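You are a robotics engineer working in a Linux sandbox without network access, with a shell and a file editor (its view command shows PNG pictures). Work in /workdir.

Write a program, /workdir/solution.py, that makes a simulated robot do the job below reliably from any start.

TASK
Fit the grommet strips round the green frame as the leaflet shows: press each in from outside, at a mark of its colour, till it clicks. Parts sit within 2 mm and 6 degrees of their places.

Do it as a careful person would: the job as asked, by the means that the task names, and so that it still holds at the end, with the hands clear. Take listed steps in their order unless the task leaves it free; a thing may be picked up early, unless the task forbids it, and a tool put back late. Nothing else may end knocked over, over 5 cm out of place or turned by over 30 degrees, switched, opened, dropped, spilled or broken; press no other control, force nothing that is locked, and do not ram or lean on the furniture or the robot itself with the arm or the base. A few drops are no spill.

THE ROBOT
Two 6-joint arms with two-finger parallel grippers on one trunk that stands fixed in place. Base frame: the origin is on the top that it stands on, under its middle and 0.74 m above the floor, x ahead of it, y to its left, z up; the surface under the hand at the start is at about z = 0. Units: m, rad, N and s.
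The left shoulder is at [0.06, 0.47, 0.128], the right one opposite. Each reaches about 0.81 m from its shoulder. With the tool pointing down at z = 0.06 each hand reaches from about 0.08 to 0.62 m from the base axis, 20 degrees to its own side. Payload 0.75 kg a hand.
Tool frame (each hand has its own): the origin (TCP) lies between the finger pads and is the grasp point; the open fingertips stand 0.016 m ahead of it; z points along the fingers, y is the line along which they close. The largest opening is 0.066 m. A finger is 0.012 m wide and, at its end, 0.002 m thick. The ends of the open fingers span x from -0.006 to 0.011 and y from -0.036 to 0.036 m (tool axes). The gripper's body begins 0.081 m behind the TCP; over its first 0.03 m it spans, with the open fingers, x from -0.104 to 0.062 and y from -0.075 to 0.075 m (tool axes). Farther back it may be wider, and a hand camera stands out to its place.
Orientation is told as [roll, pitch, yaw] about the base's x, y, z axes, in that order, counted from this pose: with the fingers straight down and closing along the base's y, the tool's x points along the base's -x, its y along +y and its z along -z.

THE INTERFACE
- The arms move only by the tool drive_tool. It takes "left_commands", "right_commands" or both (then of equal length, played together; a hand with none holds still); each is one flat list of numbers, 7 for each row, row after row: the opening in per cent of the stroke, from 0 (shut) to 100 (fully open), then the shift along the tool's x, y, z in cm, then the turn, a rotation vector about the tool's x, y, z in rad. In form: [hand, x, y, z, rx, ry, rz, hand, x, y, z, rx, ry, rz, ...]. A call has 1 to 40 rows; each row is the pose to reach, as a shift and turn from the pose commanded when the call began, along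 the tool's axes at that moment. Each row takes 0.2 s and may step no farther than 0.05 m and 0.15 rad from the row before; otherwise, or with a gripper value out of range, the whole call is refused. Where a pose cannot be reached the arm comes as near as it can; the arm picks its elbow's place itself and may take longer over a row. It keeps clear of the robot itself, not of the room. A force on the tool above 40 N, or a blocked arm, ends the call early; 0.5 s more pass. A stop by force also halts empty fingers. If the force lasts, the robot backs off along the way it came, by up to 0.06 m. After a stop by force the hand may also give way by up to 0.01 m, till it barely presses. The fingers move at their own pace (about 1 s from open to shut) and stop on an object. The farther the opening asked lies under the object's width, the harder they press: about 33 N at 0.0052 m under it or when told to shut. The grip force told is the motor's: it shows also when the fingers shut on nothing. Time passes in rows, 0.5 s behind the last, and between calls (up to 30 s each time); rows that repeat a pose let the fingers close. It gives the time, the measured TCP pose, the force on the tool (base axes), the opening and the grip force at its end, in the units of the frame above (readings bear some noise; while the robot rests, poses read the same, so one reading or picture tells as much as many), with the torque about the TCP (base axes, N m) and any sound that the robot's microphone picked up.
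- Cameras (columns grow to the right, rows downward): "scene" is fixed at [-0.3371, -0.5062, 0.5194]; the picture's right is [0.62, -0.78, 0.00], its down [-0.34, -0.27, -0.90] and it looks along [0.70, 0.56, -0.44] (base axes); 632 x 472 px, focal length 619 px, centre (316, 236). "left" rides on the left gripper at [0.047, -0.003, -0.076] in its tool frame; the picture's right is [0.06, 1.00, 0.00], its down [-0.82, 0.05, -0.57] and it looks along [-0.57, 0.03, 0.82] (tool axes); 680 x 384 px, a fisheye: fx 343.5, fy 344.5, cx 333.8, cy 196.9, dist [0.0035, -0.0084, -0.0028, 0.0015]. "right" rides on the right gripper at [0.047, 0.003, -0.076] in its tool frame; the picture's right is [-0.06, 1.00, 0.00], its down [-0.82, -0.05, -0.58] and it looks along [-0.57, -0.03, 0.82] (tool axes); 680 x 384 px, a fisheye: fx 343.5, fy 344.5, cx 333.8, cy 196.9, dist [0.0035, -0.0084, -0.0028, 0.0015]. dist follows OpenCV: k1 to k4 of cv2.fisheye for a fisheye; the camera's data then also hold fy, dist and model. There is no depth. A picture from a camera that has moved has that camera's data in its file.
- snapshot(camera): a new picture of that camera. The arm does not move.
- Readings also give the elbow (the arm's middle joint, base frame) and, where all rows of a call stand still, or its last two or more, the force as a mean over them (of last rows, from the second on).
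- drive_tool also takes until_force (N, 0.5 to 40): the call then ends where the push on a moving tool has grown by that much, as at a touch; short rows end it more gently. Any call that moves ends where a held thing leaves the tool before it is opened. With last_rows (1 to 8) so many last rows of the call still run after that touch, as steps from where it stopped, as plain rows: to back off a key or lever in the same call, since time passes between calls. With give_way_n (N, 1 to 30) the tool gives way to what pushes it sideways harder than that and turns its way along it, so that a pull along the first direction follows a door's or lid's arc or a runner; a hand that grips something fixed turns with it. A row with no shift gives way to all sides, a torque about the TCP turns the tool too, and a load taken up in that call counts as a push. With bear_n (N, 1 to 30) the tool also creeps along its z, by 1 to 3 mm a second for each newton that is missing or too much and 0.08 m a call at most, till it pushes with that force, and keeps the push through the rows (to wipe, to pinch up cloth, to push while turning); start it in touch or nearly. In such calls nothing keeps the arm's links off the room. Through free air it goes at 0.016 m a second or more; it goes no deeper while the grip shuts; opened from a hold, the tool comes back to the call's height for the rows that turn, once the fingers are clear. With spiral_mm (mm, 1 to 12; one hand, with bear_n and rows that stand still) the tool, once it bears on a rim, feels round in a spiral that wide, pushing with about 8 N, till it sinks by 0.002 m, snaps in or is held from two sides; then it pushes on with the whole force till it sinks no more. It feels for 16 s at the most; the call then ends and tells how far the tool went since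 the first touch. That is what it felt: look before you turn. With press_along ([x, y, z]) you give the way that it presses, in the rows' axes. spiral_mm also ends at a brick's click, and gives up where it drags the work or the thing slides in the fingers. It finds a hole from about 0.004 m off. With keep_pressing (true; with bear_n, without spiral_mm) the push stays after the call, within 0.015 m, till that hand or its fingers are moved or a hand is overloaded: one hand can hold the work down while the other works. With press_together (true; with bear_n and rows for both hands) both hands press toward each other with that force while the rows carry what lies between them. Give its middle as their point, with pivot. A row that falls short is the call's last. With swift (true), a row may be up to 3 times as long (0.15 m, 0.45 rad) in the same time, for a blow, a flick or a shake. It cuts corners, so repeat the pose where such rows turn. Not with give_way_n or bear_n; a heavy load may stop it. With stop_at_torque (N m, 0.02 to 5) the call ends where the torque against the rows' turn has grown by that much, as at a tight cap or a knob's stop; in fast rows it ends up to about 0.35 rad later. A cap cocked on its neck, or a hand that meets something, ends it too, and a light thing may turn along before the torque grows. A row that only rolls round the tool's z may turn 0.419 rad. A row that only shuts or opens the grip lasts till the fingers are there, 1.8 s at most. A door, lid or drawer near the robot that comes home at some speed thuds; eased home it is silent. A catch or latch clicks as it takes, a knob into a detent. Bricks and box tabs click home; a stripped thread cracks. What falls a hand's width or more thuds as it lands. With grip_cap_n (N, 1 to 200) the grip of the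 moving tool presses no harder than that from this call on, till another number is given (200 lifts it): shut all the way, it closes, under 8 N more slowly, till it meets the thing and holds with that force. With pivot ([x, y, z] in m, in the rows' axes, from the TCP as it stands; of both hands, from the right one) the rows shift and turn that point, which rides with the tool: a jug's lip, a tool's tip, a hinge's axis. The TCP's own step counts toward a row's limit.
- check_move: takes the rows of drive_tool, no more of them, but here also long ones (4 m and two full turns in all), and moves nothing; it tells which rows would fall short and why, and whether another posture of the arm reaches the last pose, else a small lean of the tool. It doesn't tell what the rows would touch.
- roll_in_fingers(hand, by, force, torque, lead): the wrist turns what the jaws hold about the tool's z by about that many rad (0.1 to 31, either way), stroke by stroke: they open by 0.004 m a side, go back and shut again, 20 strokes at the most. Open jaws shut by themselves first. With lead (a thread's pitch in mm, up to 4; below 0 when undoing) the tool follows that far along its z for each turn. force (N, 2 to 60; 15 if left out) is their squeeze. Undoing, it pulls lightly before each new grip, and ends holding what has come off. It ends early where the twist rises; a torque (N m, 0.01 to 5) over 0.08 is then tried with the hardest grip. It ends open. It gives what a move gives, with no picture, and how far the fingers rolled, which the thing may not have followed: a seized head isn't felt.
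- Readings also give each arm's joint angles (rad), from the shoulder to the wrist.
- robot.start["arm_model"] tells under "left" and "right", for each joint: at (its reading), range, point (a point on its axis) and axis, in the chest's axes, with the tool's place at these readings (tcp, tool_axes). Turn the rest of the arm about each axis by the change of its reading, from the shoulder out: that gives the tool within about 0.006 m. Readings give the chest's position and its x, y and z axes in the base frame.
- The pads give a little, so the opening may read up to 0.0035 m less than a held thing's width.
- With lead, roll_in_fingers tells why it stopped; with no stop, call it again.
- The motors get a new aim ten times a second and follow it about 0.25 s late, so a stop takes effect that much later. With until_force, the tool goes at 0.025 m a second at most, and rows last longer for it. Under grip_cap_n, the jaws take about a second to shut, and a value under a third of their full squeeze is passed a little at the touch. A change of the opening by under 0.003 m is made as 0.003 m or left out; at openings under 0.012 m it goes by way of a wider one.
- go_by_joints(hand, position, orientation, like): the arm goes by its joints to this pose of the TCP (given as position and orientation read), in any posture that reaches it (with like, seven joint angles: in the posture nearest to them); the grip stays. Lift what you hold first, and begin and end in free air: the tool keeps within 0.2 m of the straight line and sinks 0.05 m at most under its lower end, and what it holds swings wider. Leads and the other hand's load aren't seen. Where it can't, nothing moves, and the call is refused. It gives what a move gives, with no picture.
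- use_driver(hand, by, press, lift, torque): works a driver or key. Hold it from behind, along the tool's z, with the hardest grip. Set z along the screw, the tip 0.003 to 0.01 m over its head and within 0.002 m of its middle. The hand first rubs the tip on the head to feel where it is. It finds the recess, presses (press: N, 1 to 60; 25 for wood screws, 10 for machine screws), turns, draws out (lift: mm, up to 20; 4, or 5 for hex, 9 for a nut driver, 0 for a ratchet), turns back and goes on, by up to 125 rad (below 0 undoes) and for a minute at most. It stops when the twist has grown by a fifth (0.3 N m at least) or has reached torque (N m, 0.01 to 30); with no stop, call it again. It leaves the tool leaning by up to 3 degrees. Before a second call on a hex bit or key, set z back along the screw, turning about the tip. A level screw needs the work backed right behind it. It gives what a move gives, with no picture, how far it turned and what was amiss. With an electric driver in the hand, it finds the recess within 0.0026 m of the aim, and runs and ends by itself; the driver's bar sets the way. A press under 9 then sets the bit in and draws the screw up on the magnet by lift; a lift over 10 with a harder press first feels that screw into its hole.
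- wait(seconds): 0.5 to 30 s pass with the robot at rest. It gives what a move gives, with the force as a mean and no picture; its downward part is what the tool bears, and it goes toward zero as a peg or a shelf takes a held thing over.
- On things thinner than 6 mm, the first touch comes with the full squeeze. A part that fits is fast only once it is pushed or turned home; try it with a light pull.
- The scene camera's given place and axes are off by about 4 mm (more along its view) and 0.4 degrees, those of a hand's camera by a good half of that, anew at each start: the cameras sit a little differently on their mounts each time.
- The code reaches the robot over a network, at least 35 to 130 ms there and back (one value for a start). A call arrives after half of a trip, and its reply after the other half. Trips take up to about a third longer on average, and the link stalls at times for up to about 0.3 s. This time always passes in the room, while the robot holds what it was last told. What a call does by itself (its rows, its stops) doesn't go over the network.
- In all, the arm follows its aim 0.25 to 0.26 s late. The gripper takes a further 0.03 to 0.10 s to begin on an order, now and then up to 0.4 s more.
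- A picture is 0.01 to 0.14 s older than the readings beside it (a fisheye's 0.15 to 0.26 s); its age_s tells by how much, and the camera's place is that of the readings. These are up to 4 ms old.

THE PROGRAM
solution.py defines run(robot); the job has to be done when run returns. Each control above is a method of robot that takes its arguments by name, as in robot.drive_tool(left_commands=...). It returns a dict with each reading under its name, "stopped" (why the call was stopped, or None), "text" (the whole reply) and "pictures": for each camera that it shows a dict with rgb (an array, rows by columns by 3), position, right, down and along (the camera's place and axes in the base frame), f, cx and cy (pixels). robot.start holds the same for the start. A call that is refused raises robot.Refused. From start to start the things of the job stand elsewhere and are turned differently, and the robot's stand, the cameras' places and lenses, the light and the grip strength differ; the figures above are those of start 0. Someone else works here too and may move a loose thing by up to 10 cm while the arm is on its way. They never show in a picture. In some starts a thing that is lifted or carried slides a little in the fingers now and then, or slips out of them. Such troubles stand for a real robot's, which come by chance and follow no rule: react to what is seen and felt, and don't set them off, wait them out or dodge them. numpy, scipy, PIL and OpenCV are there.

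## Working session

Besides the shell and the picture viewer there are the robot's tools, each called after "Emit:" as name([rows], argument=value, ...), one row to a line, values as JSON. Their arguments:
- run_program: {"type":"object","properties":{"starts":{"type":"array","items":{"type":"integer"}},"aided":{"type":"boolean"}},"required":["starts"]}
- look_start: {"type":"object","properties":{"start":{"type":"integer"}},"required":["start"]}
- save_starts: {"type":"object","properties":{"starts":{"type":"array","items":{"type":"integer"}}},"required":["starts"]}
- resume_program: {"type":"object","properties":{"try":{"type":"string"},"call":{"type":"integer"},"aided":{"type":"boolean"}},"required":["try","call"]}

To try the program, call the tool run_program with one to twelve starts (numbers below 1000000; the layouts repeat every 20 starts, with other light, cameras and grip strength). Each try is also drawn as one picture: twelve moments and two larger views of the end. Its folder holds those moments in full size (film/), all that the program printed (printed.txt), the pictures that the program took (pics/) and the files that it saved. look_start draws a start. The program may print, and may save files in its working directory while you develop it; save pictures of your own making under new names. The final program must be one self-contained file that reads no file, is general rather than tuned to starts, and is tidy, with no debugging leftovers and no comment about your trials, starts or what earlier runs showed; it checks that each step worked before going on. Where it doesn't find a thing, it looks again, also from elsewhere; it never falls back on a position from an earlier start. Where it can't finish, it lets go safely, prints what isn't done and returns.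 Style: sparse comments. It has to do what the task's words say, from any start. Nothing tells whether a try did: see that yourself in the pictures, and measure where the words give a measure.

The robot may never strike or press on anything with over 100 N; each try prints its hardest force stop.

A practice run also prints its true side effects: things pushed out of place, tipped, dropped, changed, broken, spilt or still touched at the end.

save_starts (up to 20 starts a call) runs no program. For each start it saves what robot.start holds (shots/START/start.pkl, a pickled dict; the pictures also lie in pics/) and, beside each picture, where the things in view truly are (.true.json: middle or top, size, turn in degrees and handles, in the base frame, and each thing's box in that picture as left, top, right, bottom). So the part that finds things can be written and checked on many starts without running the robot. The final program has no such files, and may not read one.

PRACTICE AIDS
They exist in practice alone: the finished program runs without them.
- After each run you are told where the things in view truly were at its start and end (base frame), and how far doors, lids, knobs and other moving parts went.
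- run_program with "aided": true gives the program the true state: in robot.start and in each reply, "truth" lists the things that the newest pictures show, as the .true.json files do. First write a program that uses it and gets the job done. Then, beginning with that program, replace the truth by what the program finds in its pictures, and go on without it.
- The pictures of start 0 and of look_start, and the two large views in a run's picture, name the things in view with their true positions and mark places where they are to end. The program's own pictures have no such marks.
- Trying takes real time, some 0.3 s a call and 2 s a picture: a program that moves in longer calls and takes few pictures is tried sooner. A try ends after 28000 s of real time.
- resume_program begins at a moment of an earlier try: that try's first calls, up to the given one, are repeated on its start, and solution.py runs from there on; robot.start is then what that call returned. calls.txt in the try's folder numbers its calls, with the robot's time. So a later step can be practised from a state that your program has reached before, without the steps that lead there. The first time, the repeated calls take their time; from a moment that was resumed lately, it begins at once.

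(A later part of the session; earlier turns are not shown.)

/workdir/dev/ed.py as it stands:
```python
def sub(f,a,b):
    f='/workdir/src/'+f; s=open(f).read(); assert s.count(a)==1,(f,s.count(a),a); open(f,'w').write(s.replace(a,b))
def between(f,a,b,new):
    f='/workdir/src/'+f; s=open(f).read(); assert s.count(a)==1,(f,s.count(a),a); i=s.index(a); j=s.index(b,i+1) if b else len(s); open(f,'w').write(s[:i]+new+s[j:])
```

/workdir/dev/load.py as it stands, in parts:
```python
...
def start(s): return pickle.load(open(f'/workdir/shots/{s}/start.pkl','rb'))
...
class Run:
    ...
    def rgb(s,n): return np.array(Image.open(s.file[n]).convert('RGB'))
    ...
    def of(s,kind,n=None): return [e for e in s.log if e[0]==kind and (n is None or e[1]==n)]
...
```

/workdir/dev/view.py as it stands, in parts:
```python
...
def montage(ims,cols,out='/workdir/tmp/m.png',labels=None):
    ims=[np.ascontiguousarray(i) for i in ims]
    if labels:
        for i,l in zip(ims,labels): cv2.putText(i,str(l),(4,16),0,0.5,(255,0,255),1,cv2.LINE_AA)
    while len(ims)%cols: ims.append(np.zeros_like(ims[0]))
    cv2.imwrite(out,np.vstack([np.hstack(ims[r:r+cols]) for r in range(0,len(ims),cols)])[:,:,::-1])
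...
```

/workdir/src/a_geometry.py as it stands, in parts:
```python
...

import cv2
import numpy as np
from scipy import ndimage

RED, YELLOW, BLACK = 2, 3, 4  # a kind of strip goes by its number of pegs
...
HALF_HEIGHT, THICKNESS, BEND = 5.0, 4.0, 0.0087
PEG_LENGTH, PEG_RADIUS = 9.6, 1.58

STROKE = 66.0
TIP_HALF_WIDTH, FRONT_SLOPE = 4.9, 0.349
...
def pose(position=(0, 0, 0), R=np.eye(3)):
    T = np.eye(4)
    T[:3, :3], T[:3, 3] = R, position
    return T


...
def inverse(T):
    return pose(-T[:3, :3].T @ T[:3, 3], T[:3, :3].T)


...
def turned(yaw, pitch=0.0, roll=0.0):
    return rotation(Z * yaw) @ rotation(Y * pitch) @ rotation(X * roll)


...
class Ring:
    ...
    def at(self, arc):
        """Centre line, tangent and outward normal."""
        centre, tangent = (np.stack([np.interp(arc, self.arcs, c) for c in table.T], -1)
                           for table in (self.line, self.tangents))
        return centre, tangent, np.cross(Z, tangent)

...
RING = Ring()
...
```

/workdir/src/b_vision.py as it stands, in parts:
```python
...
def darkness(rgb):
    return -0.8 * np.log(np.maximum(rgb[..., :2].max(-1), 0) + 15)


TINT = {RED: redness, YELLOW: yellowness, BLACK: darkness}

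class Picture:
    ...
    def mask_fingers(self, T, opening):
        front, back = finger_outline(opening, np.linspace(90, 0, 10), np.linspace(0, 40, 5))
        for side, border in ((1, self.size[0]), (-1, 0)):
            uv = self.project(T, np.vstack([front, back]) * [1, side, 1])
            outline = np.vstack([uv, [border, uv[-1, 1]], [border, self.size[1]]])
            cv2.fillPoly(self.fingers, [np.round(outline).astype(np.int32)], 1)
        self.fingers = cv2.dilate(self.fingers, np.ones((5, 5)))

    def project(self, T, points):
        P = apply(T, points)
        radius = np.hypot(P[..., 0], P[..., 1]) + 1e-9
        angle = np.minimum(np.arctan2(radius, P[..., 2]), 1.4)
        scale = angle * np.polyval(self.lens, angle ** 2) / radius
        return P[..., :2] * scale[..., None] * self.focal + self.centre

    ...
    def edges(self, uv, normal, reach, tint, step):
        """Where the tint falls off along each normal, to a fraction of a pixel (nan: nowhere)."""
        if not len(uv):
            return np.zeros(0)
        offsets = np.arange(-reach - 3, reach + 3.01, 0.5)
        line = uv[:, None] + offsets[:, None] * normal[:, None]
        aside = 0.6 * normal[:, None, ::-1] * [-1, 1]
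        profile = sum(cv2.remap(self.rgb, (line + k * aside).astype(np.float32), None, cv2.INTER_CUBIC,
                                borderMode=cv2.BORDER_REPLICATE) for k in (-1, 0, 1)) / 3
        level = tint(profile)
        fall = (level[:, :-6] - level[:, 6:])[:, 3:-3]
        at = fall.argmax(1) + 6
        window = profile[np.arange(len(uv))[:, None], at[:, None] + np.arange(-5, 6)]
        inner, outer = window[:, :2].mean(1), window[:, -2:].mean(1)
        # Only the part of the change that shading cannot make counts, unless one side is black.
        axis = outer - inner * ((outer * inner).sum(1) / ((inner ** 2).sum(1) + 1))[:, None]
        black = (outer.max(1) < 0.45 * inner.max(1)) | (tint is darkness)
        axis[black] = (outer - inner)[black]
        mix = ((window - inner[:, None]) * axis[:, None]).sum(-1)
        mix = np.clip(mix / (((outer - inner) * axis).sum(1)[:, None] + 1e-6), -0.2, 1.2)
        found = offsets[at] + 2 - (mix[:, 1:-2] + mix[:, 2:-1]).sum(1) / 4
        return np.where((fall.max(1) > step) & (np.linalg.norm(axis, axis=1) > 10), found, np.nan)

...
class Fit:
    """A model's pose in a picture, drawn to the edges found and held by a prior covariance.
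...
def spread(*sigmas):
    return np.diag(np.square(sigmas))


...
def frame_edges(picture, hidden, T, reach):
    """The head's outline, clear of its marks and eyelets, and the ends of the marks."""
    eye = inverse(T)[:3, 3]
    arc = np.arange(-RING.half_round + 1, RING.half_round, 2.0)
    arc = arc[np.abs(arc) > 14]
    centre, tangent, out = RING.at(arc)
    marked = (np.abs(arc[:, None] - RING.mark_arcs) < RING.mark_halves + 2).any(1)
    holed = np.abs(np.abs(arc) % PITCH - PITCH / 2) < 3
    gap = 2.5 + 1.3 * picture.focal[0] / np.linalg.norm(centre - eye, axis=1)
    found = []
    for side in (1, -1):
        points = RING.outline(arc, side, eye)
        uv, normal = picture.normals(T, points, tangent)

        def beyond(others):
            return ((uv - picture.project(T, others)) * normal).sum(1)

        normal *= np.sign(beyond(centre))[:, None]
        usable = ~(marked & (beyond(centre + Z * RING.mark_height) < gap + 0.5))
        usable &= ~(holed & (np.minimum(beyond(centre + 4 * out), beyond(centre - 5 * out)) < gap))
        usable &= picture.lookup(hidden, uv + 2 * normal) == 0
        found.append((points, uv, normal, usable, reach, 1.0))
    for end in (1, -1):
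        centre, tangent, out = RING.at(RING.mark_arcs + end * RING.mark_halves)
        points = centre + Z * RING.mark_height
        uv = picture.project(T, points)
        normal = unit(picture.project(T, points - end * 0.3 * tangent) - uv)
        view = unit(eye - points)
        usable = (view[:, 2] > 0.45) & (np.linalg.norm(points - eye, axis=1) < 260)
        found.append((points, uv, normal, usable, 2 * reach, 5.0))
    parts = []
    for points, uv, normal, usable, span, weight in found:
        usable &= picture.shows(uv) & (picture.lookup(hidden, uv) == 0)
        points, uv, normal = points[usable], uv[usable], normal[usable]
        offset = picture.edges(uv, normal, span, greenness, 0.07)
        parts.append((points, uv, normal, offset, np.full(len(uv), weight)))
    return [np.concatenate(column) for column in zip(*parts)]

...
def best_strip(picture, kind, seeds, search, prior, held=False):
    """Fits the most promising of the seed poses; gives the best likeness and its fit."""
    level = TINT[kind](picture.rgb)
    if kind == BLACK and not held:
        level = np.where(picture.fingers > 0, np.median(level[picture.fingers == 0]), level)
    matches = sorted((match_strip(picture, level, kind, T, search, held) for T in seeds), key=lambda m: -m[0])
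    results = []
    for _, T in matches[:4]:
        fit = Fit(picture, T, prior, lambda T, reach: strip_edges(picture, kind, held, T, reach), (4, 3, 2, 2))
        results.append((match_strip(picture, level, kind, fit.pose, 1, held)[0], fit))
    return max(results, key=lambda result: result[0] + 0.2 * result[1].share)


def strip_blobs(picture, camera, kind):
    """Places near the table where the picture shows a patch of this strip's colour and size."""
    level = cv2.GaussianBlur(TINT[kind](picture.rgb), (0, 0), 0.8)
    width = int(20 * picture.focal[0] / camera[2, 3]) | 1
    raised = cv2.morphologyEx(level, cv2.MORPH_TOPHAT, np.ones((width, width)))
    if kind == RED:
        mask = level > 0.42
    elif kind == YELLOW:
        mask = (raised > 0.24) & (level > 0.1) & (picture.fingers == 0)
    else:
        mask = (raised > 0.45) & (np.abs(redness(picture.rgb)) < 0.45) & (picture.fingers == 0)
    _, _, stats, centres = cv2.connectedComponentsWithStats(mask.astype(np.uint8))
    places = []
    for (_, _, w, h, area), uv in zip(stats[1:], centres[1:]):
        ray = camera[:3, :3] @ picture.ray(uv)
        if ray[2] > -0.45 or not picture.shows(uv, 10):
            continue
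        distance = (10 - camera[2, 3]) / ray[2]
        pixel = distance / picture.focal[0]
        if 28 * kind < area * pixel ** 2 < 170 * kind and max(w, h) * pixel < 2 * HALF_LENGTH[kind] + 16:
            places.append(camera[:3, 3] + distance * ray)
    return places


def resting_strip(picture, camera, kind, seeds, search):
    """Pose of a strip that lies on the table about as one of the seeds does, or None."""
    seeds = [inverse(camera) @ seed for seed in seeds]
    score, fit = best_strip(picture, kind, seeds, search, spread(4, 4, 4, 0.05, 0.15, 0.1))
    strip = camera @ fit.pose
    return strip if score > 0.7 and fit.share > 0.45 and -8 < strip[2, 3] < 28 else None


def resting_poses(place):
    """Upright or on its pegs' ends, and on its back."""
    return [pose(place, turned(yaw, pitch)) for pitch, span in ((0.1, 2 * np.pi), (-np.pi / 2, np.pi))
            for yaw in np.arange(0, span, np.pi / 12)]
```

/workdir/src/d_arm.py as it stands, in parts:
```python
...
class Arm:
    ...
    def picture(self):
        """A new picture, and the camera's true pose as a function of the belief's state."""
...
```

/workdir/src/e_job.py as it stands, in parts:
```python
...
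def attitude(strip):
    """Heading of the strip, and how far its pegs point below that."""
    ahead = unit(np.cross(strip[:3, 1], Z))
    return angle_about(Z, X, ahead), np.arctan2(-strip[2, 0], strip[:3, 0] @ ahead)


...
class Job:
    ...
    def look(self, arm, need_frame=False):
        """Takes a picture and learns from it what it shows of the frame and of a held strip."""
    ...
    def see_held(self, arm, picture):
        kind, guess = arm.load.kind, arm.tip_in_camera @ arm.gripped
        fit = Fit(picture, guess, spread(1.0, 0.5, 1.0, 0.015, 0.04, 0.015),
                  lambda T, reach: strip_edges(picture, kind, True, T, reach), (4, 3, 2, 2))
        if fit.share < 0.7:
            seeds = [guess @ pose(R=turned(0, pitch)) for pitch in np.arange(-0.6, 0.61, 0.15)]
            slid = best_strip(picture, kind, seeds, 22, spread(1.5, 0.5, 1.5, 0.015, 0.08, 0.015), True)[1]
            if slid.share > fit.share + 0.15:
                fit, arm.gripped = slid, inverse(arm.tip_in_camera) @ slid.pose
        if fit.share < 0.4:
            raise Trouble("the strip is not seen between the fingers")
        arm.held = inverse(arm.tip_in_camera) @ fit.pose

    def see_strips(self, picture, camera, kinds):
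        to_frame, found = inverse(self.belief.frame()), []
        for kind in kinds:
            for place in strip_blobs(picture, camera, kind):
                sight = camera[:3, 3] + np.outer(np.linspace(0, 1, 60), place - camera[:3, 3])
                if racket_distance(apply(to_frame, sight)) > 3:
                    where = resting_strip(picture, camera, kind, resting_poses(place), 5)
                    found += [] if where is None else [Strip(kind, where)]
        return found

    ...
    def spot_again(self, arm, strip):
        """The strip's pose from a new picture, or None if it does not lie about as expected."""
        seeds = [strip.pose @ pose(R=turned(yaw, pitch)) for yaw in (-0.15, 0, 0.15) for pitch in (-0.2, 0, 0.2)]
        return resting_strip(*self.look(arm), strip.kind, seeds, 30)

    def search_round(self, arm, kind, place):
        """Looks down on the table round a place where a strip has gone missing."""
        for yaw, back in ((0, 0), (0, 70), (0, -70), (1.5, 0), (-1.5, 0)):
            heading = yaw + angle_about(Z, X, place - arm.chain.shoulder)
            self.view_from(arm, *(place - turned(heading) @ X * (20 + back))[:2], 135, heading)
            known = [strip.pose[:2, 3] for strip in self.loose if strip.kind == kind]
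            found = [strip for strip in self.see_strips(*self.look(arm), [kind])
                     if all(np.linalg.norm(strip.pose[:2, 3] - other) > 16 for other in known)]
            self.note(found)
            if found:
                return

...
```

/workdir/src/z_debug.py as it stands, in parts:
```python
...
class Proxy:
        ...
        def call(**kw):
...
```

```bash
cd /workdir/dev; sed -n 300,325p ../runs/027_start0/trace.txt | cut -c1-170; cat > t30.py <<'EOF'
from load import *
r=Run('027')
ims=[(255*(r.rgb(n)/255)**.7).astype(np.uint8) for n in (306,315,29,111)]
montage(ims,2,labels=(306,315,29,111))
EOF
python3 t30.py
```

```text
 298  725.0   come [-1.37 -0.04 -0.87] trim [  2 -11   7  13  -3   1]
 299  728.6   come [ 0.56 -0.18  0.64] trim [  0 -14  10  12  -6  -1]
 300  730.4    advance [ 0.63 -0.53  0.55] F [-0.3 -0.3  2.7]
 301  732.4   grip l 0.00 -> 34.80
 303  733.9    held [-5.02 -0.   -2.54] lean 0.23 d [ 0.08 -0.01  0.06  0.02 -0.47 -0.16] 91 1.00
 303  733.9  INSERT left 23
 306  743.6    held [-5.1  -0.05 -2.08] lean 0.24 d [ 0.05  0.04 -0.41  0.02 -0.56  0.01] 90 0.98
 306  743.6    frame l False [ 1.25  0.81  0.   -0.01 -0.02 -0.56] 12 0.75 m2 0
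 306  743.6    TROUBLE look the frame is not seen where it was
 306  743.6  RECOVER
 307  745.7   grip l 0.00 -> 34.80
 308  746.9  ways [('l', 0.22), ('l', 0.29), ('l', 0.36), ('l', 0.43)]
 308  746.9  INSERT left 23
 310  749.0    held [-5.12 -0.04 -1.99] lean 0.24 d [ 0.02 -0.   -0.1   0.01  0.06  0.04] 88 0.96
 310  749.0    frame l False [ 1.13  1.26 -0.31  0.04  0.03 -0.65] 13 0.87 m2 0
 310  749.0    TROUBLE look the frame is not seen where it was
 310  749.0  RECOVER
 311  751.0   grip l 0.00 -> 34.80
 312  752.2 FAILED 23
 312  752.2 ===== black -35 frame [347.63  94.94  -0.32]
 312  752.2  ways [('r', -0.15), ('r', -0.05), ('r', -0.25), ('r', 0.05)]
 312  752.2  INSERT left -35
 315  763.5    held [-5.02 -0.07 -2.59] lean 0.22 d [-0.07  0.03  0.55 -0.1   0.67 -0.03] 90 1.00
 315  763.5    frame l False [ 0.22 -0.09 -0.04  0.01 -0.    0.04] 13 0.81 m2 0
 315  763.5    TROUBLE look the frame is not seen where it was
 315  763.5  RECOVER
```

View /workdir/tmp/m.png

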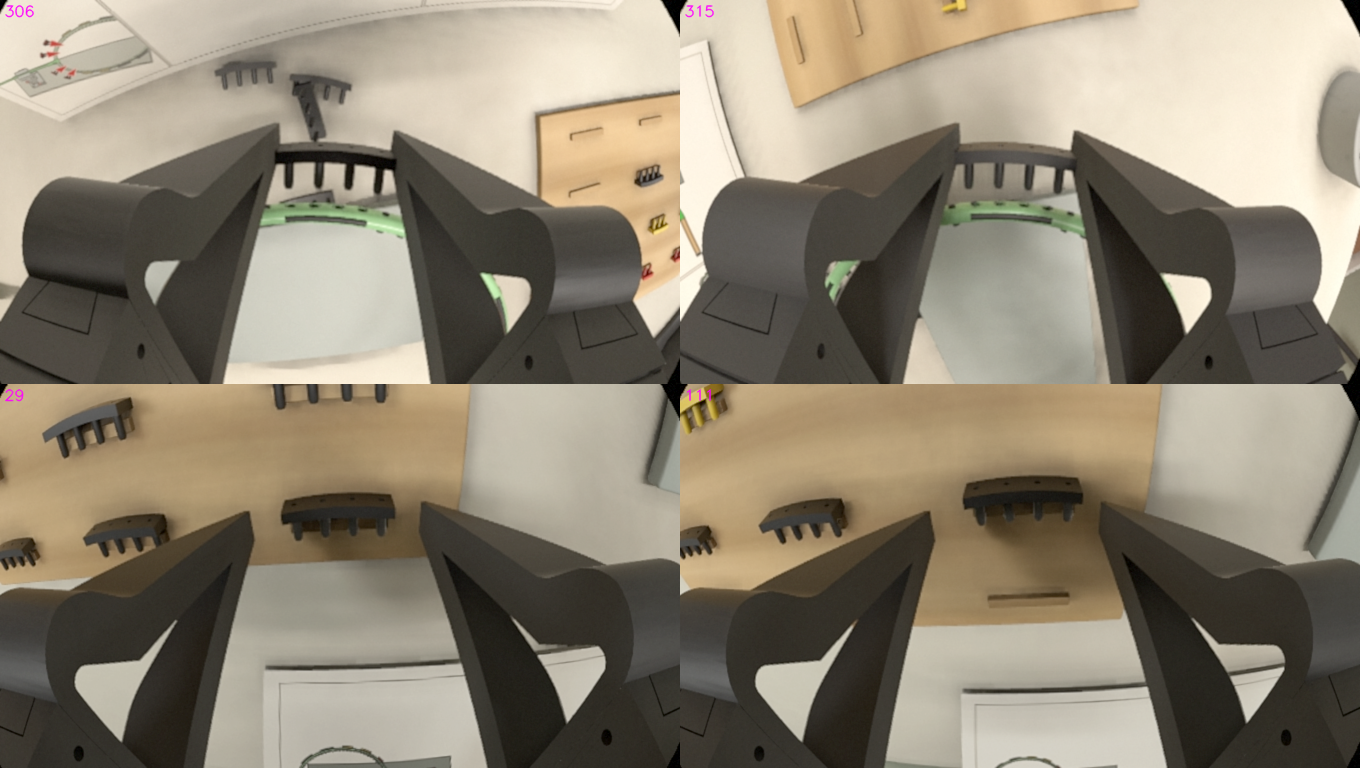

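```bash
cd /workdir/dev; python3 - <<'EOF'
from ed import *
sub('a_geometry.py','PEG_LENGTH, PEG_RADIUS = 9.6, 1.58\n','PEG_LENGTH, PEG_RADIUS = 9.6, 1.58\nUPRIGHT, ON_PEGS, ON_BACK = 0.0, 0.405, -np.pi / 2\n')
sub('b_vision.py','''    arc = np.arange(-RING.half_round + 1, RING.half_round, 2.0)
    arc = arc[np.abs(arc) > 14]
''','''    arc = np.arange(-RING.half_round + 1, RING.half_round, 1.0)
    close = np.linalg.norm(RING.at(arc)[0] - eye, axis=1) < 150
    arc = arc[(np.abs(arc) > 14) & (close | (np.arange(len(arc)) % 2 == 0))]
''')
sub('b_vision.py','''    for end in (1, -1):
        centre, tangent, out = RING.at(RING.mark_arcs + end * RING.mark_halves)
        points = centre + Z * RING.mark_height
''','''    for end, across in itertools.product((1, -1), (0.0, 0.8)):
        centre, tangent, out = RING.at(RING.mark_arcs + end * RING.mark_halves)
        points = centre + Z * RING.mark_height + across * out
''')
sub('b_vision.py','2 * reach, 5.0))','2 * reach, 3.0))')
sub('a_geometry.py','import cv2\n','import itertools\n\nimport cv2\n')
sub('b_vision.py','fit = Fit(picture, T, prior, lambda T, reach: strip_edges','fit = Fit(picture, T, prior(T), lambda T, reach: strip_edges')
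between('b_vision.py','def resting_strip',None,'''def resting_strip(picture, camera, kind, place, headings, search):
    """Pose of a strip that lies near this place in one of the ways that it can lie, or None."""
    def prior(T):
        up = (camera @ T)[2, :3]
        return linalg.block_diag(16 * np.eye(3) - 7 * np.outer(up, up), 0.015 ** 2 * np.eye(3) + 0.01 * np.outer(up, up))

    seeds = [inverse(camera) @ pose(place, turned(heading, pitch))
             for pitch in (UPRIGHT, ON_PEGS, ON_BACK) for heading in headings]
    score, fit = best_strip(picture, kind, seeds, search, prior)
    strip = camera @ fit.pose
    return strip if score > 0.7 and fit.share > 0.45 and -8 < strip[2, 3] < 28 else None


''')
sub('a_geometry.py','from scipy import ndimage','from scipy import linalg, ndimage')
sub('e_job.py','resting_strip(picture, camera, kind, resting_poses(place), 5)','resting_strip(picture, camera, kind, place, np.arange(24) * np.pi / 12, 5)')
sub('e_job.py','22, spread(1.5, 0.5, 1.5, 0.015, 0.08, 0.015), True)','22, lambda T: spread(1.5, 0.5, 1.5, 0.015, 0.08, 0.015), True)')
between('e_job.py','        seeds = [strip.pose @ pose(R=turned(yaw, pitch))','    def search_round','''        headings = attitude(strip.pose)[0] + np.array([-0.15, 0, 0.15])
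        return resting_strip(*self.look(arm), strip.kind, strip.pose[:3, 3], headings, 30)

''')
EOF
cat > t32.py <<'EOF'
from load import *
r=Run('027')
true=[(({'short':2,'mediu':3,'long ':4})[t['name'][:5]],np.array(t['centre'])*1000) for t in r.start['truth'] if 'grommet strip' in t['name'] and 'board' not in t['name']]
def pic(n,tip):
    p=r.pic(n); side=r.call[n][3]['camera']; w=[e[4][side+'_gripper_width'] for m,e in sorted(r.call.items()) if m<n and e[2]=='drive_tool'][-1]; p.mask_fingers(tip,w*1000); return p
F=[]; f0=Fit.__init__
def f1(s,*a): f0(s,*a); F.append(s)
Fit.__init__=f1
b0=best_strip
def best_strip(*a): 
    o=b0(*a); F.append(o); return o
for _,n,side,kind,prior,old,cam,tip in r.of('spot'):
    p=pic(n,tip); h=attitude(prior)[0]+np.array([-.15,0,.15])
    T=resting_strip(p,cam,kind,prior[:3,3],h,30); sc,fit=F[-1]; W=cam@fit.pose
    print(n,side[0],T is not None,'score %.2f share %.2f'%(sc,fit.share),W[:3,3],np.degrees(attitude(W)), '| old',old is not None and (old[:3,3],np.degrees(attitude(old))))
tips={e[2]:e[7] for e in r.of('frame')}
for _,n,cam,kinds,near,found in r.of('strips'):
    p=pic(n,tips[r.call[n][3]['camera']]); print(n)
    for kind in kinds:
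        for pl in strip_blobs(p,cam,kind):
            T=resting_strip(p,cam,kind,pl,np.arange(24)*np.pi/12,5); sc,fit=F[-1]; W=cam@fit.pose
            print('   ',kind,T is not None,'score %.2f share %.2f'%(sc,fit.share),W[:3,3],np.degrees(attitude(W)))
EOF
python3 t32.py
```

```text
Traceback (most recent call last):
  File "/workdir/dev/t32.py", line 14, in <module>
    T=resting_strip(p,cam,kind,prior[:3,3],h,30); sc,fit=F[-1]; W=cam@fit.pose
                                                  ^^^^^^
TypeError: cannot unpack non-iterable Fit object
```

```bash
cd /workdir/dev; sed -i 's/^Fit.__init__=f1//' t32.py; python3 t32.py; sed -n 1,3p ../src/b_vision.py >/dev/null
```

```text
Traceback (most recent call last):
  File "/workdir/dev/t32.py", line 14, in <module>
    T=resting_strip(p,cam,kind,prior[:3,3],h,30); sc,fit=F[-1]; W=cam@fit.pose
                                                         ~^^^^
IndexError: list index out of range
```

```bash
cd /workdir/dev; sed -i 's/^for _,n,side,kind,prior,old/import load; load.best_strip=best_strip\n&/' t32.py; python3 t32.py
```

```text
27 r True score 0.86 share 0.95 [ 429.63 -132.24   12.95] [2.92 0.84] | old (array([ 429.79, -132.34,   12.79]), array([2.72, 1.33]))
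29 r True score 0.80 share 0.48 [ 428.76 -132.27   16.24] [ 3.38 22.31] | old (array([ 426.16, -133.27,   21.95]), array([ 7.55, 24.33]))
33 r True score 0.85 share 0.80 [ 430.99 -132.67   15.12] [ 3.28 22.8 ] | old (array([ 430.45, -132.34,   13.71]), array([ 3.41, 16.25]))
50 l True score 0.94 share 0.99 [188.72 -39.27   6.52] [-60.95  23.51] | old (array([188.93, -39.29,   6.41]), array([-60.96,  23.59]))
55 r True score 0.95 share 1.00 [186.53 -38.06   6.08] [-60.62  23.32] | old (array([186.35, -38.23,   5.77]), array([-60.63,  23.34]))
57 r True score 0.95 share 1.00 [186.85 -38.04   6.13] [-60.61  23.54] | old (array([186.48, -38.2 ,   5.74]), array([-60.71,  23.6 ]))
72 l True score 0.87 share 0.99 [187.24 -36.5    6.58] [-59.79  -0.22] | old (array([187.47, -36.49,   6.57]), array([-59.72,  -0.32]))
111 r True score 0.79 share 0.51 [ 384.55 -135.02   14.65] [ 2.99 22.57] | old (array([ 384.74, -134.73,   12.93]), array([2.8 , 1.11]))
113 r True score 0.79 share 0.74 [ 384.75 -134.71   12.77] [ 3.16 -0.15] | old (array([ 384.61, -134.5 ,   12.81]), array([ 3.17, -0.16]))
128 l True score 0.85 share 0.98 [188.25 -35.94   6.74] [-60.04   0.03] | old (array([188.11, -35.79,   6.65]), array([-60.12,   0.13]))
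165 r False score 0.61 share 0.16 [ 443.8  -295.14   11.12] [11.09 23.21] | old False
170 r True score 0.77 share 0.76 [ 423.46 -269.85   12.38] [5.98 0.2 ] | old (array([ 423.36, -269.71,   12.56]), array([5.99, 0.5 ]))
186 l True score 0.85 share 0.99 [186.2  -36.46   6.97] [-60.3    0.28] | old (array([186.27, -36.17,   6.85]), array([-60.36,   0.44]))
220 r True score 0.78 share 0.48 [ 431.93 -215.43   16.89] [ 3.52 22.9 ] | old (array([ 433.26, -214.82,   12.66]), array([3.28, 1.04]))
236 l True score 0.86 share 0.98 [187.35 -36.05   6.81] [-60.    -0.18] | old (array([187.47, -36.25,   6.69]), array([-60.02,  -0.14]))
281 r True score 0.89 share 0.89 [ 391.9  -299.3    12.55] [ 3.13 -0.02] | old (array([ 392.11, -299.03,   13.02]), array([3.04, 6.26]))
297 l True score 0.87 share 0.99 [186.33 -37.43   7.03] [-59.92  -0.06] | old (array([186.26, -37.3 ,   6.62]), array([-59.85,  -0.13]))
20
    2 True score 0.95 share 0.88 [ 268.76 -128.5     9.97] [3.4 0. ]
    2 True score 0.95 share 0.93 [ 272.18 -191.14   10.41] [ 3.81 -0.32]
    2 True score 0.95 share 0.91 [ 275.88 -253.6    10.1 ] [ 3.56 -0.05]
    2 True score 0.94 share 0.88 [ 279.91 -316.35    8.54] [2.28 0.04]
    3 True score 0.94 share 0.92 [ 330.3  -187.86   11.05] [3.54 0.49]
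    3 True score 0.93 share 0.74 [ 334.46 -250.29    9.71] [3.8  0.37]
    3 True score 0.89 share 0.75 [ 338.9  -312.9     8.01] [2.29 0.45]
    4 True score 0.76 share 0.61 [ 386.88 -142.69    8.96] [ 8.18 -0.13]
    4 True score 0.95 share 1.00 [ 389.   -215.77   10.85] [2.7  0.12]
    4 True score 0.95 share 1.00 [ 394.62 -298.4     9.84] [3.06 0.31]
    4 True score 0.95 share 0.99 [ 430.5  -130.48    9.87] [3.58 0.25]
    4 True score 0.94 share 0.99 [ 434.77 -213.1    10.17] [2.58 0.09]
    4 True score 0.94 share 0.99 [ 440.89 -296.09    8.64] [1.97 0.02]
22
    3 True score 0.86 share 0.85 [ 337.8  -314.06   11.49] [ 2.47 23.24]
    4 True score 0.92 share 0.92 [ 384.12 -134.26    9.67] [ 3.19 -0.04]
    4 True score 0.94 share 0.91 [ 388.39 -217.1    11.27] [3.4  0.12]
    4 True score 0.91 share 0.92 [ 393.43 -299.41   10.31] [2.87 0.21]
    4 True score 0.95 share 1.00 [ 433.67 -214.49   10.87] [3.36 0.44]
    4 True score 0.93 share 1.00 [ 439.04 -297.1     9.5 ] [2.9 0.3]
24
    2 True score 0.95 share 0.96 [ 282.14 -318.4     9.63] [ 2.7 -0. ]
    2 True score 0.95 share 0.96 [ 279.1  -255.67    9.32] [2.61 0.13]
    2 True score 0.91 share 0.87 [ 276.18 -193.01    8.86] [1.29 0.18]
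    2 True score 0.95 share 1.00 [ 272.34 -129.73   10.18] [3.78 0.09]
    3 True score 0.90 share 0.85 [ 341.19 -315.53    9.35] [2.98 0.37]
    3 True score 0.94 share 0.79 [ 331.88 -126.9     9.14] [3.   0.42]
    4 True score 0.95 share 1.00 [ 389.12 -135.26   10.23] [ 2.61 -0.2 ]
    4 True score 0.94 share 0.97 [ 435.57 -133.09    9.36] [1.39 0.16]
167
    4 True score 0.91 share 0.91 [ 393.84 -299.87   12.93] [ 3.05 22.93]
    4 True score 0.89 share 0.89 [ 389.58 -215.77    9.18] [ 3.63 22.74]
    4 True score 0.93 share 1.00 [ 424.   -270.2    10.08] [ 5.74 -0.02]
```

```bash
cd /workdir/dev; cat > t33.py <<'EOF'
from load import *
import load
r=Run('027'); r6=Run('026')
def pic(r,n,tip):
    p=r.pic(n); side=r.call[n][3]['camera']; w=[e[4][side+'_gripper_width'] for m,e in sorted(r.call.items()) if m<n and e[2]=='drive_tool'][-1]; p.mask_fingers(tip,w*1000); return p
def bl(c): return lambda rgb: darkness(rgb)-c*(rgb[...,0]-rgb[...,2])/(rgb.mean(-1)+15)
ims=[]
for _,n,side,kind,prior,old,cam,tip in r.of('spot'):
    if n not in (29,111,220,170,72): continue
    p=pic(r,n,tip); uv=p.project(inverse(cam),prior[:3,3]).astype(int); c=p.rgb[uv[1]-45:uv[1]+45,uv[0]-80:uv[0]+80]
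    row=[(255*(c/255)**.5)]
    for k in (0,.4,.8):
        l=bl(k)(c); l=(l-l.min())/(l.max()-l.min())*255; row.append(np.dstack([l]*3))
    ims+= [cv2.resize(x.astype(np.uint8),None,fx=2.1,fy=2.1,interpolation=cv2.INTER_CUBIC) for x in row]
montage(ims,4)
EOF
python3 t33.py
```

```text
(no output)
```

View /workdir/tmp/m.png

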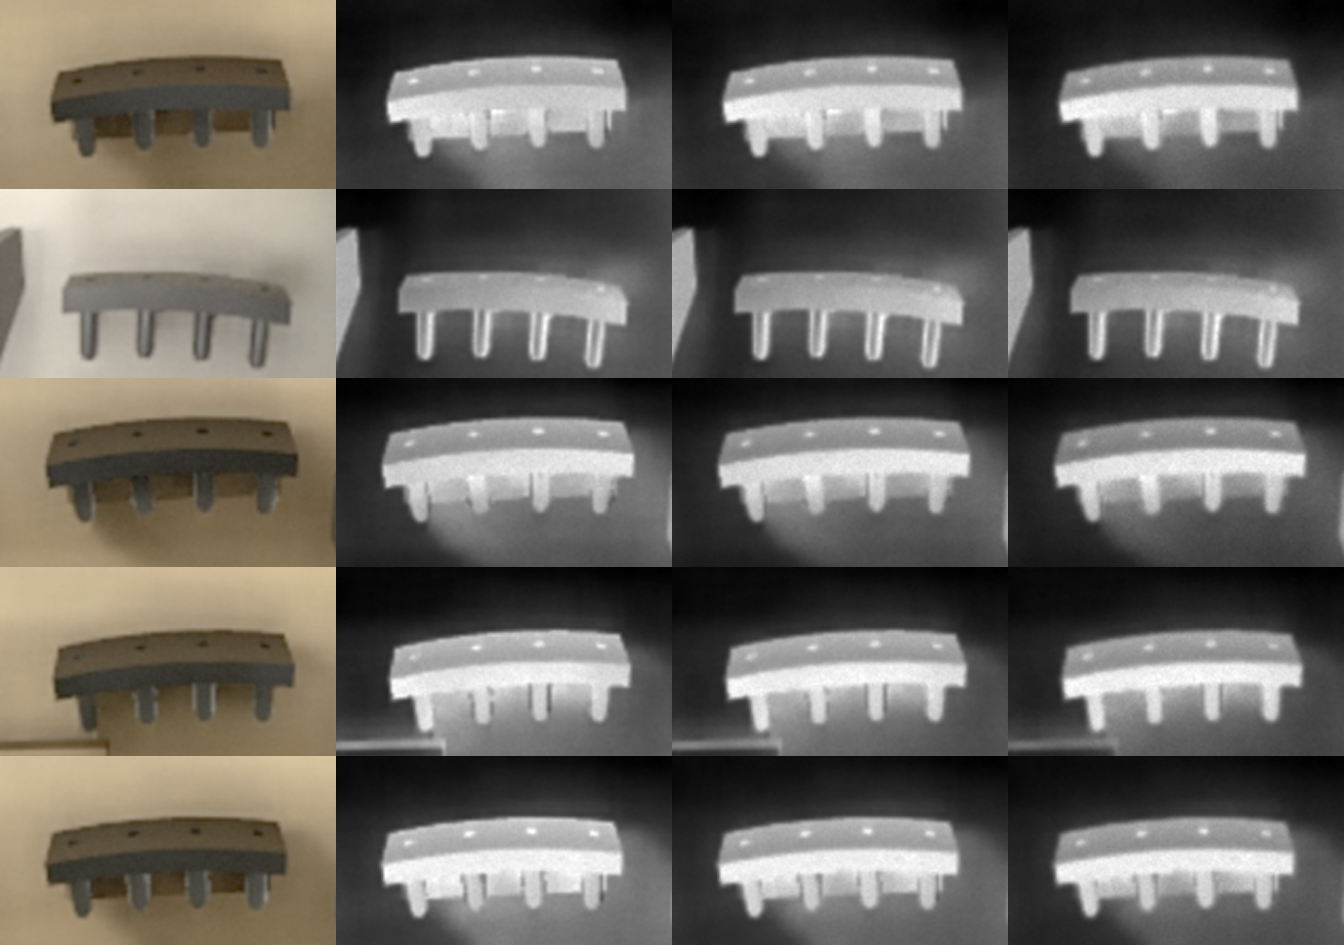

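```bash
cd /workdir/dev; python3 - <<'EOF'
from ed import *
sub('b_vision.py','TINT = {RED: redness, YELLOW: yellowness, BLACK: darkness}','''def blackness(rgb):
    return darkness(rgb) - 0.8 * np.ptp(rgb, axis=-1) / (np.maximum(rgb.mean(-1), 0) + 15)


TINT = {RED: redness, YELLOW: yellowness, BLACK: blackness}''')
sub('b_vision.py','(tint is darkness)','(tint in (darkness, blackness))')
sub('b_vision.py','level = cv2.GaussianBlur(TINT[kind](picture.rgb), (0, 0), 0.8)','level = cv2.GaussianBlur({**TINT, BLACK: darkness}[kind](picture.rgb), (0, 0), 0.8)')
sub('b_vision.py','''    for _, T in matches[:4]:''','''    for _, T in matches[:5]:''')
EOF
cat > t32.py <<'EOF'
from load import *
import load
def pic(r,n,tip):
    p=r.pic(n); side=r.call[n][3]['camera']; w=[e[4][side+'_gripper_width'] for m,e in sorted(r.call.items()) if m<n and e[2]=='drive_tool'][-1]; p.mask_fingers(tip,w*1000); return p
F=[]
m0=match_strip
def ms(p,l,k,T,s,held=False):
    o=m0(p,l,k,T,s,held)
    if s==1: F.append([o[0],T])
    return o
load.match_strip=ms
f0=Fit.__init__; S={}
def f1(s,*a): f0(s,*a); S[id(s.pose)]=s
Fit.__init__=f1
def show(cam):
    best={}
    for sc,T in F:
        W=cam@T; a=np.degrees(attitude(W)); k=int(round(a[1]/23)); v=sc+.2*S[id(T)].share
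        if v>best.get(k,(0,))[0]: best[k]=(v,'%.2f/%.2f %s %.0f/%.0f'%(sc,S[id(T)].share,np.round(W[:3,3],1),*a))
    F.clear(); return '  |  '.join(b[1] for b in sorted(best.values(),reverse=True))
if __name__=='__main__':
  r=Run(sys.argv[1])
  for _,n,side,kind,prior,old,cam,tip in r.of('spot'):
    p=pic(r,n,tip); h=attitude(prior)[0]+np.array([-.15,0,.15])
    T=resting_strip(p,cam,kind,prior[:3,3],h,30); print(n,side[0],kind,T is not None,show(cam))
  tips={e[2]:e[7] for e in r.of('frame')}
  for _,n,cam,kinds,near,found in r.of('strips')[:int(sys.argv[2])]:
    p=pic(r,n,tips[r.call[n][3]['camera']]); print(n)
    for kind in kinds:
        for pl in strip_blobs(p,cam,kind):
            T=resting_strip(p,cam,kind,pl,np.arange(24)*np.pi/12,5); print('   ',kind,T is not None,show(cam))
EOF
python3 t32.py 027 9
```

```text
27 r 4 True 0.87/0.99 [ 429.6 -132.2   12.9] 3/1  |  0.77/0.61 [ 429.6 -132.2   15.4] 3/22
29 r 4 True 0.78/0.71 [ 429.4 -132.2   12.8] 3/0  |  0.80/0.44 [ 428.6 -132.3   16.6] 3/22  |  0.78/0.40 [ 428.8 -132.4   16. ] 4/-90
33 r 4 True 0.88/0.83 [ 430.1 -132.7   12.8] 3/-0  |  0.85/0.67 [ 431.1 -132.7   15.1] 3/23
50 l 4 True 0.94/0.99 [188.7 -39.3   6.5] -61/24  |  0.78/0.63 [188.4 -38.8   3.1] -61/-0  |  0.76/0.65 [188.6 -41.6  -3.4] -60/-90
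55 r 4 True 0.94/1.00 [186.5 -38.1   6.1] -61/23  |  0.73/0.73 [186.  -37.1   3.8] -61/1  |  0.71/0.62 [189.5 -38.2 -10.4] -61/-90
57 r 4 True 0.95/1.00 [186.9 -38.    6.1] -61/24  |  0.73/0.66 [186.4 -37.2   3.5] -61/0  |  0.73/0.63 [189.9 -38.5  -8.9] -61/-90
72 l 4 True 0.87/0.99 [187.2 -36.5   6.6] -60/-0  |  0.78/0.78 [187.5 -37.1   9.4] -60/22
111 r 4 True 0.77/0.68 [ 384.6 -135.    12.9] 3/0  |  0.78/0.52 [ 384.4 -135.1   15.1] 3/23  |  0.76/0.40 [ 383.7 -135.    16.4] 3/-90
113 r 4 True 0.81/0.74 [ 384.8 -134.7   12.7] 3/-0  |  0.78/0.53 [ 384.2 -134.9   15.6] 3/22  |  0.77/0.40 [ 384.1 -134.9   15.4] 3/-90
128 l 4 True 0.86/0.98 [188.2 -35.9   6.8] -60/0  |  0.78/0.79 [188.5 -36.5   9.7] -60/22
165 r 4 False 0.56/0.17 [ 443.6 -295.    11.2] 11/23  |  0.56/0.15 [ 443.7 -294.8   10.9] 11/-90  |  0.53/0.06 [ 443.4 -295.5   10.9] 11/0
170 r 4 True 0.80/0.77 [ 423.4 -269.8   12.4] 6/0  |  0.77/0.58 [ 423.3 -269.9   14.1] 6/23  |  0.74/0.37 [ 423.2 -270.1   14.1] 6/-90
186 l 4 True 0.86/0.99 [186.2 -36.5   7. ] -60/0  |  0.79/0.79 [186.5 -37.   10. ] -60/22
220 r 4 True 0.77/0.63 [ 433.3 -215.1   12.4] 3/-0  |  0.78/0.44 [ 432.4 -215.3   15.6] 3/-90  |  0.78/0.38 [ 431.9 -215.3   16.9] 4/23
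236 l 4 True 0.86/0.98 [187.3 -36.1   6.8] -60/-0  |  0.79/0.79 [187.6 -36.6   9.8] -60/22
281 r 4 True 0.89/0.90 [ 391.9 -299.3   12.5] 3/0  |  0.81/0.66 [ 392.1 -299.3   15.6] 3/22
297 l 4 True 0.88/1.00 [186.3 -37.4   7.1] -60/-0  |  0.80/0.81 [186.6 -38.   10.1] -60/22
20
    2 True 0.95/0.88 [ 268.8 -128.5   10. ] 3/0  |  0.88/0.77 [ 269.3 -128.7   12.4] 5/23
    2 True 0.95/0.93 [ 272.2 -191.1   10.4] 4/-0  |  0.88/0.80 [ 272.8 -191.1   13.1] 4/23
    2 True 0.95/0.91 [ 275.9 -253.6   10.1] 4/-0  |  0.89/0.80 [ 276.5 -253.6   12.4] 3/23
    2 True 0.94/0.89 [ 280.  -316.3    8.5] 1/0  |  0.89/0.85 [ 280.4 -316.    10.9] -1/23
    3 True 0.94/0.92 [ 330.3 -187.9   11.1] 4/0  |  0.91/0.64 [ 330.4 -187.9   12.6] 4/23  |  0.88/0.56 [ 332.2 -187.7    8.3] 4/-90
    3 True 0.93/0.74 [ 334.6 -250.4    9.5] 4/0  |  0.91/0.58 [ 334.4 -250.3   11.1] 4/23  |  0.89/0.55 [ 335.2 -250.3    9.3] 4/-90
    3 True 0.89/0.75 [ 338.9 -312.9    8. ] 2/0  |  0.84/0.62 [ 337.1 -311.8   13. ] 2/23  |  0.81/0.40 [ 338.3 -308.8   10.5] 7/-90
    4 True 0.77/0.81 [ 385.  -133.2   10.1] 4/-0  |  0.77/0.54 [ 386.4 -135.5    9. ] 4/-90
    4 True 0.94/1.00 [ 389.4 -215.7   10.4] 3/0  |  0.93/0.78 [ 390.6 -215.6    9.5] 4/-90  |  0.90/0.61 [ 388.6 -215.8   12.2] 3/22
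    4 True 0.93/1.00 [ 394.9 -298.5    9.5] 3/0  |  0.90/0.59 [ 395.7 -299.     8.6] 1/23  |  0.88/0.68 [ 396.6 -296.2    7.6] 1/-89
    4 True 0.93/0.99 [ 430.8 -130.3    9.6] 4/0  |  0.92/0.74 [ 430.9 -130.3    9.4] 4/23  |  0.89/0.71 [ 433.6 -131.9    6.9] -176/-90
    4 True 0.93/0.95 [ 435.2 -213.1    9.7] 2/-0  |  0.92/0.95 [ 436.7 -213.     8.3] -178/-90  |  0.92/0.68 [ 435.1 -213.     9.8] 3/23
    4 True 0.92/0.95 [ 441.1 -296.2    8.5] 2/-0  |  0.91/0.65 [ 441.4 -296.3    8.2] 2/23  |  0.89/0.76 [ 443.5 -294.3    6. ] -178/-90
22
    3 True 0.86/0.85 [ 337.8 -314.1   11.5] 2/23  |  0.81/0.79 [ 336.4 -312.9   13.1] 4/0  |  0.65/0.23 [ 337.5 -313.7    8.2] 25/-90
    4 True 0.91/0.93 [ 384.2 -134.2    9.6] 3/-0  |  0.86/0.79 [ 384.8 -134.    11.9] 3/23  |  0.73/0.34 [ 385.  -134.     6.3] -4/-90
    4 True 0.92/0.91 [ 388.5 -217.1   10.9] 4/0  |  0.88/0.82 [ 389.1 -217.    13.4] 4/23  |  0.78/0.51 [ 389.5 -216.7   11. ] 4/-90
    4 True 0.92/0.94 [ 393.4 -299.4   10.3] 3/0  |  0.88/0.82 [ 394.2 -299.7   12.2] 4/23  |  0.79/0.40 [ 395.1 -302.2    7.4] 6/-90
    4 True 0.93/1.00 [ 433.8 -214.5   10.6] 3/0  |  0.89/0.73 [ 433.8 -214.4   12.7] 4/22  |  0.84/0.55 [ 434.6 -214.4   10.7] 4/-90
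    4 True 0.92/1.00 [ 439.  -297.1    9.5] 3/0  |  0.87/0.71 [ 438.6 -296.9   12.6] 3/22  |  0.76/0.24 [ 439.7 -298.     5.6] -3/-90
24
    2 True 0.95/0.96 [ 282.1 -318.4    9.6] 3/-0  |  0.88/0.61 [ 282.3 -318.3   10.1] -11/23
    2 True 0.95/1.00 [ 279.1 -255.6    9.3] 2/0  |  0.89/0.67 [ 278.9 -255.1   11.7] -0/23
    2 True 0.91/0.87 [ 276.2 -193.     8.9] 1/0  |  0.88/0.60 [ 276.1 -193.     9.6] -4/23  |  0.83/0.23 [ 275.6 -192.8    8.8] 18/-90
    2 True 0.95/1.00 [ 272.3 -129.7   10.2] 4/0  |  0.90/0.65 [ 272.2 -129.6   11.9] 2/23  |  0.85/0.49 [ 273.4 -129.8    9.2] 2/-90
    3 True 0.90/0.85 [ 341.2 -315.5    9.3] 3/0  |  0.87/0.56 [ 340.4 -314.3   10.6] 1/23  |  0.85/0.60 [ 341.2 -316.3    9.8] 4/-90
    3 True 0.94/0.81 [ 331.6 -126.9    9.5] 4/0  |  0.93/0.69 [ 330.2 -126.7   11.9] 2/23  |  0.93/0.68 [ 330.7 -126.7   11.2] 2/-90
    4 True 0.93/0.97 [ 389.2 -135.3   10.2] 3/-0  |  0.92/0.81 [ 392.8 -134.7    6.7] 2/-90  |  0.92/0.59 [ 390.2 -135.4    8.9] 2/23
    4 True 0.92/0.91 [ 436.  -133.1    8.7] 2/23  |  0.92/0.92 [ 436.  -133.1    9.1] 2/0  |  0.88/0.67 [ 436.  -132.3    9.1] -179/-90
167
    4 True 0.93/0.90 [ 393.9 -299.9   12.5] 3/23  |  0.85/0.88 [ 392.5 -300.1   12.3] 3/-1  |  0.78/0.43 [ 393.3 -298.3    4.3] -3/-90
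    4 True 0.91/0.90 [ 389.6 -215.6    8.8] 4/23  |  0.87/0.91 [ 388.2 -217.4   10. ] 3/-1  |  0.80/0.38 [ 389.5 -215.1    1.6] -175/-90
    4 True 0.92/0.93 [ 424.3 -270.     9.2] 6/-0  |  0.87/0.76 [ 425.2 -269.7   11.4] 5/23  |  0.79/0.39 [ 425.7 -270.3    9.1] 4/-90
```

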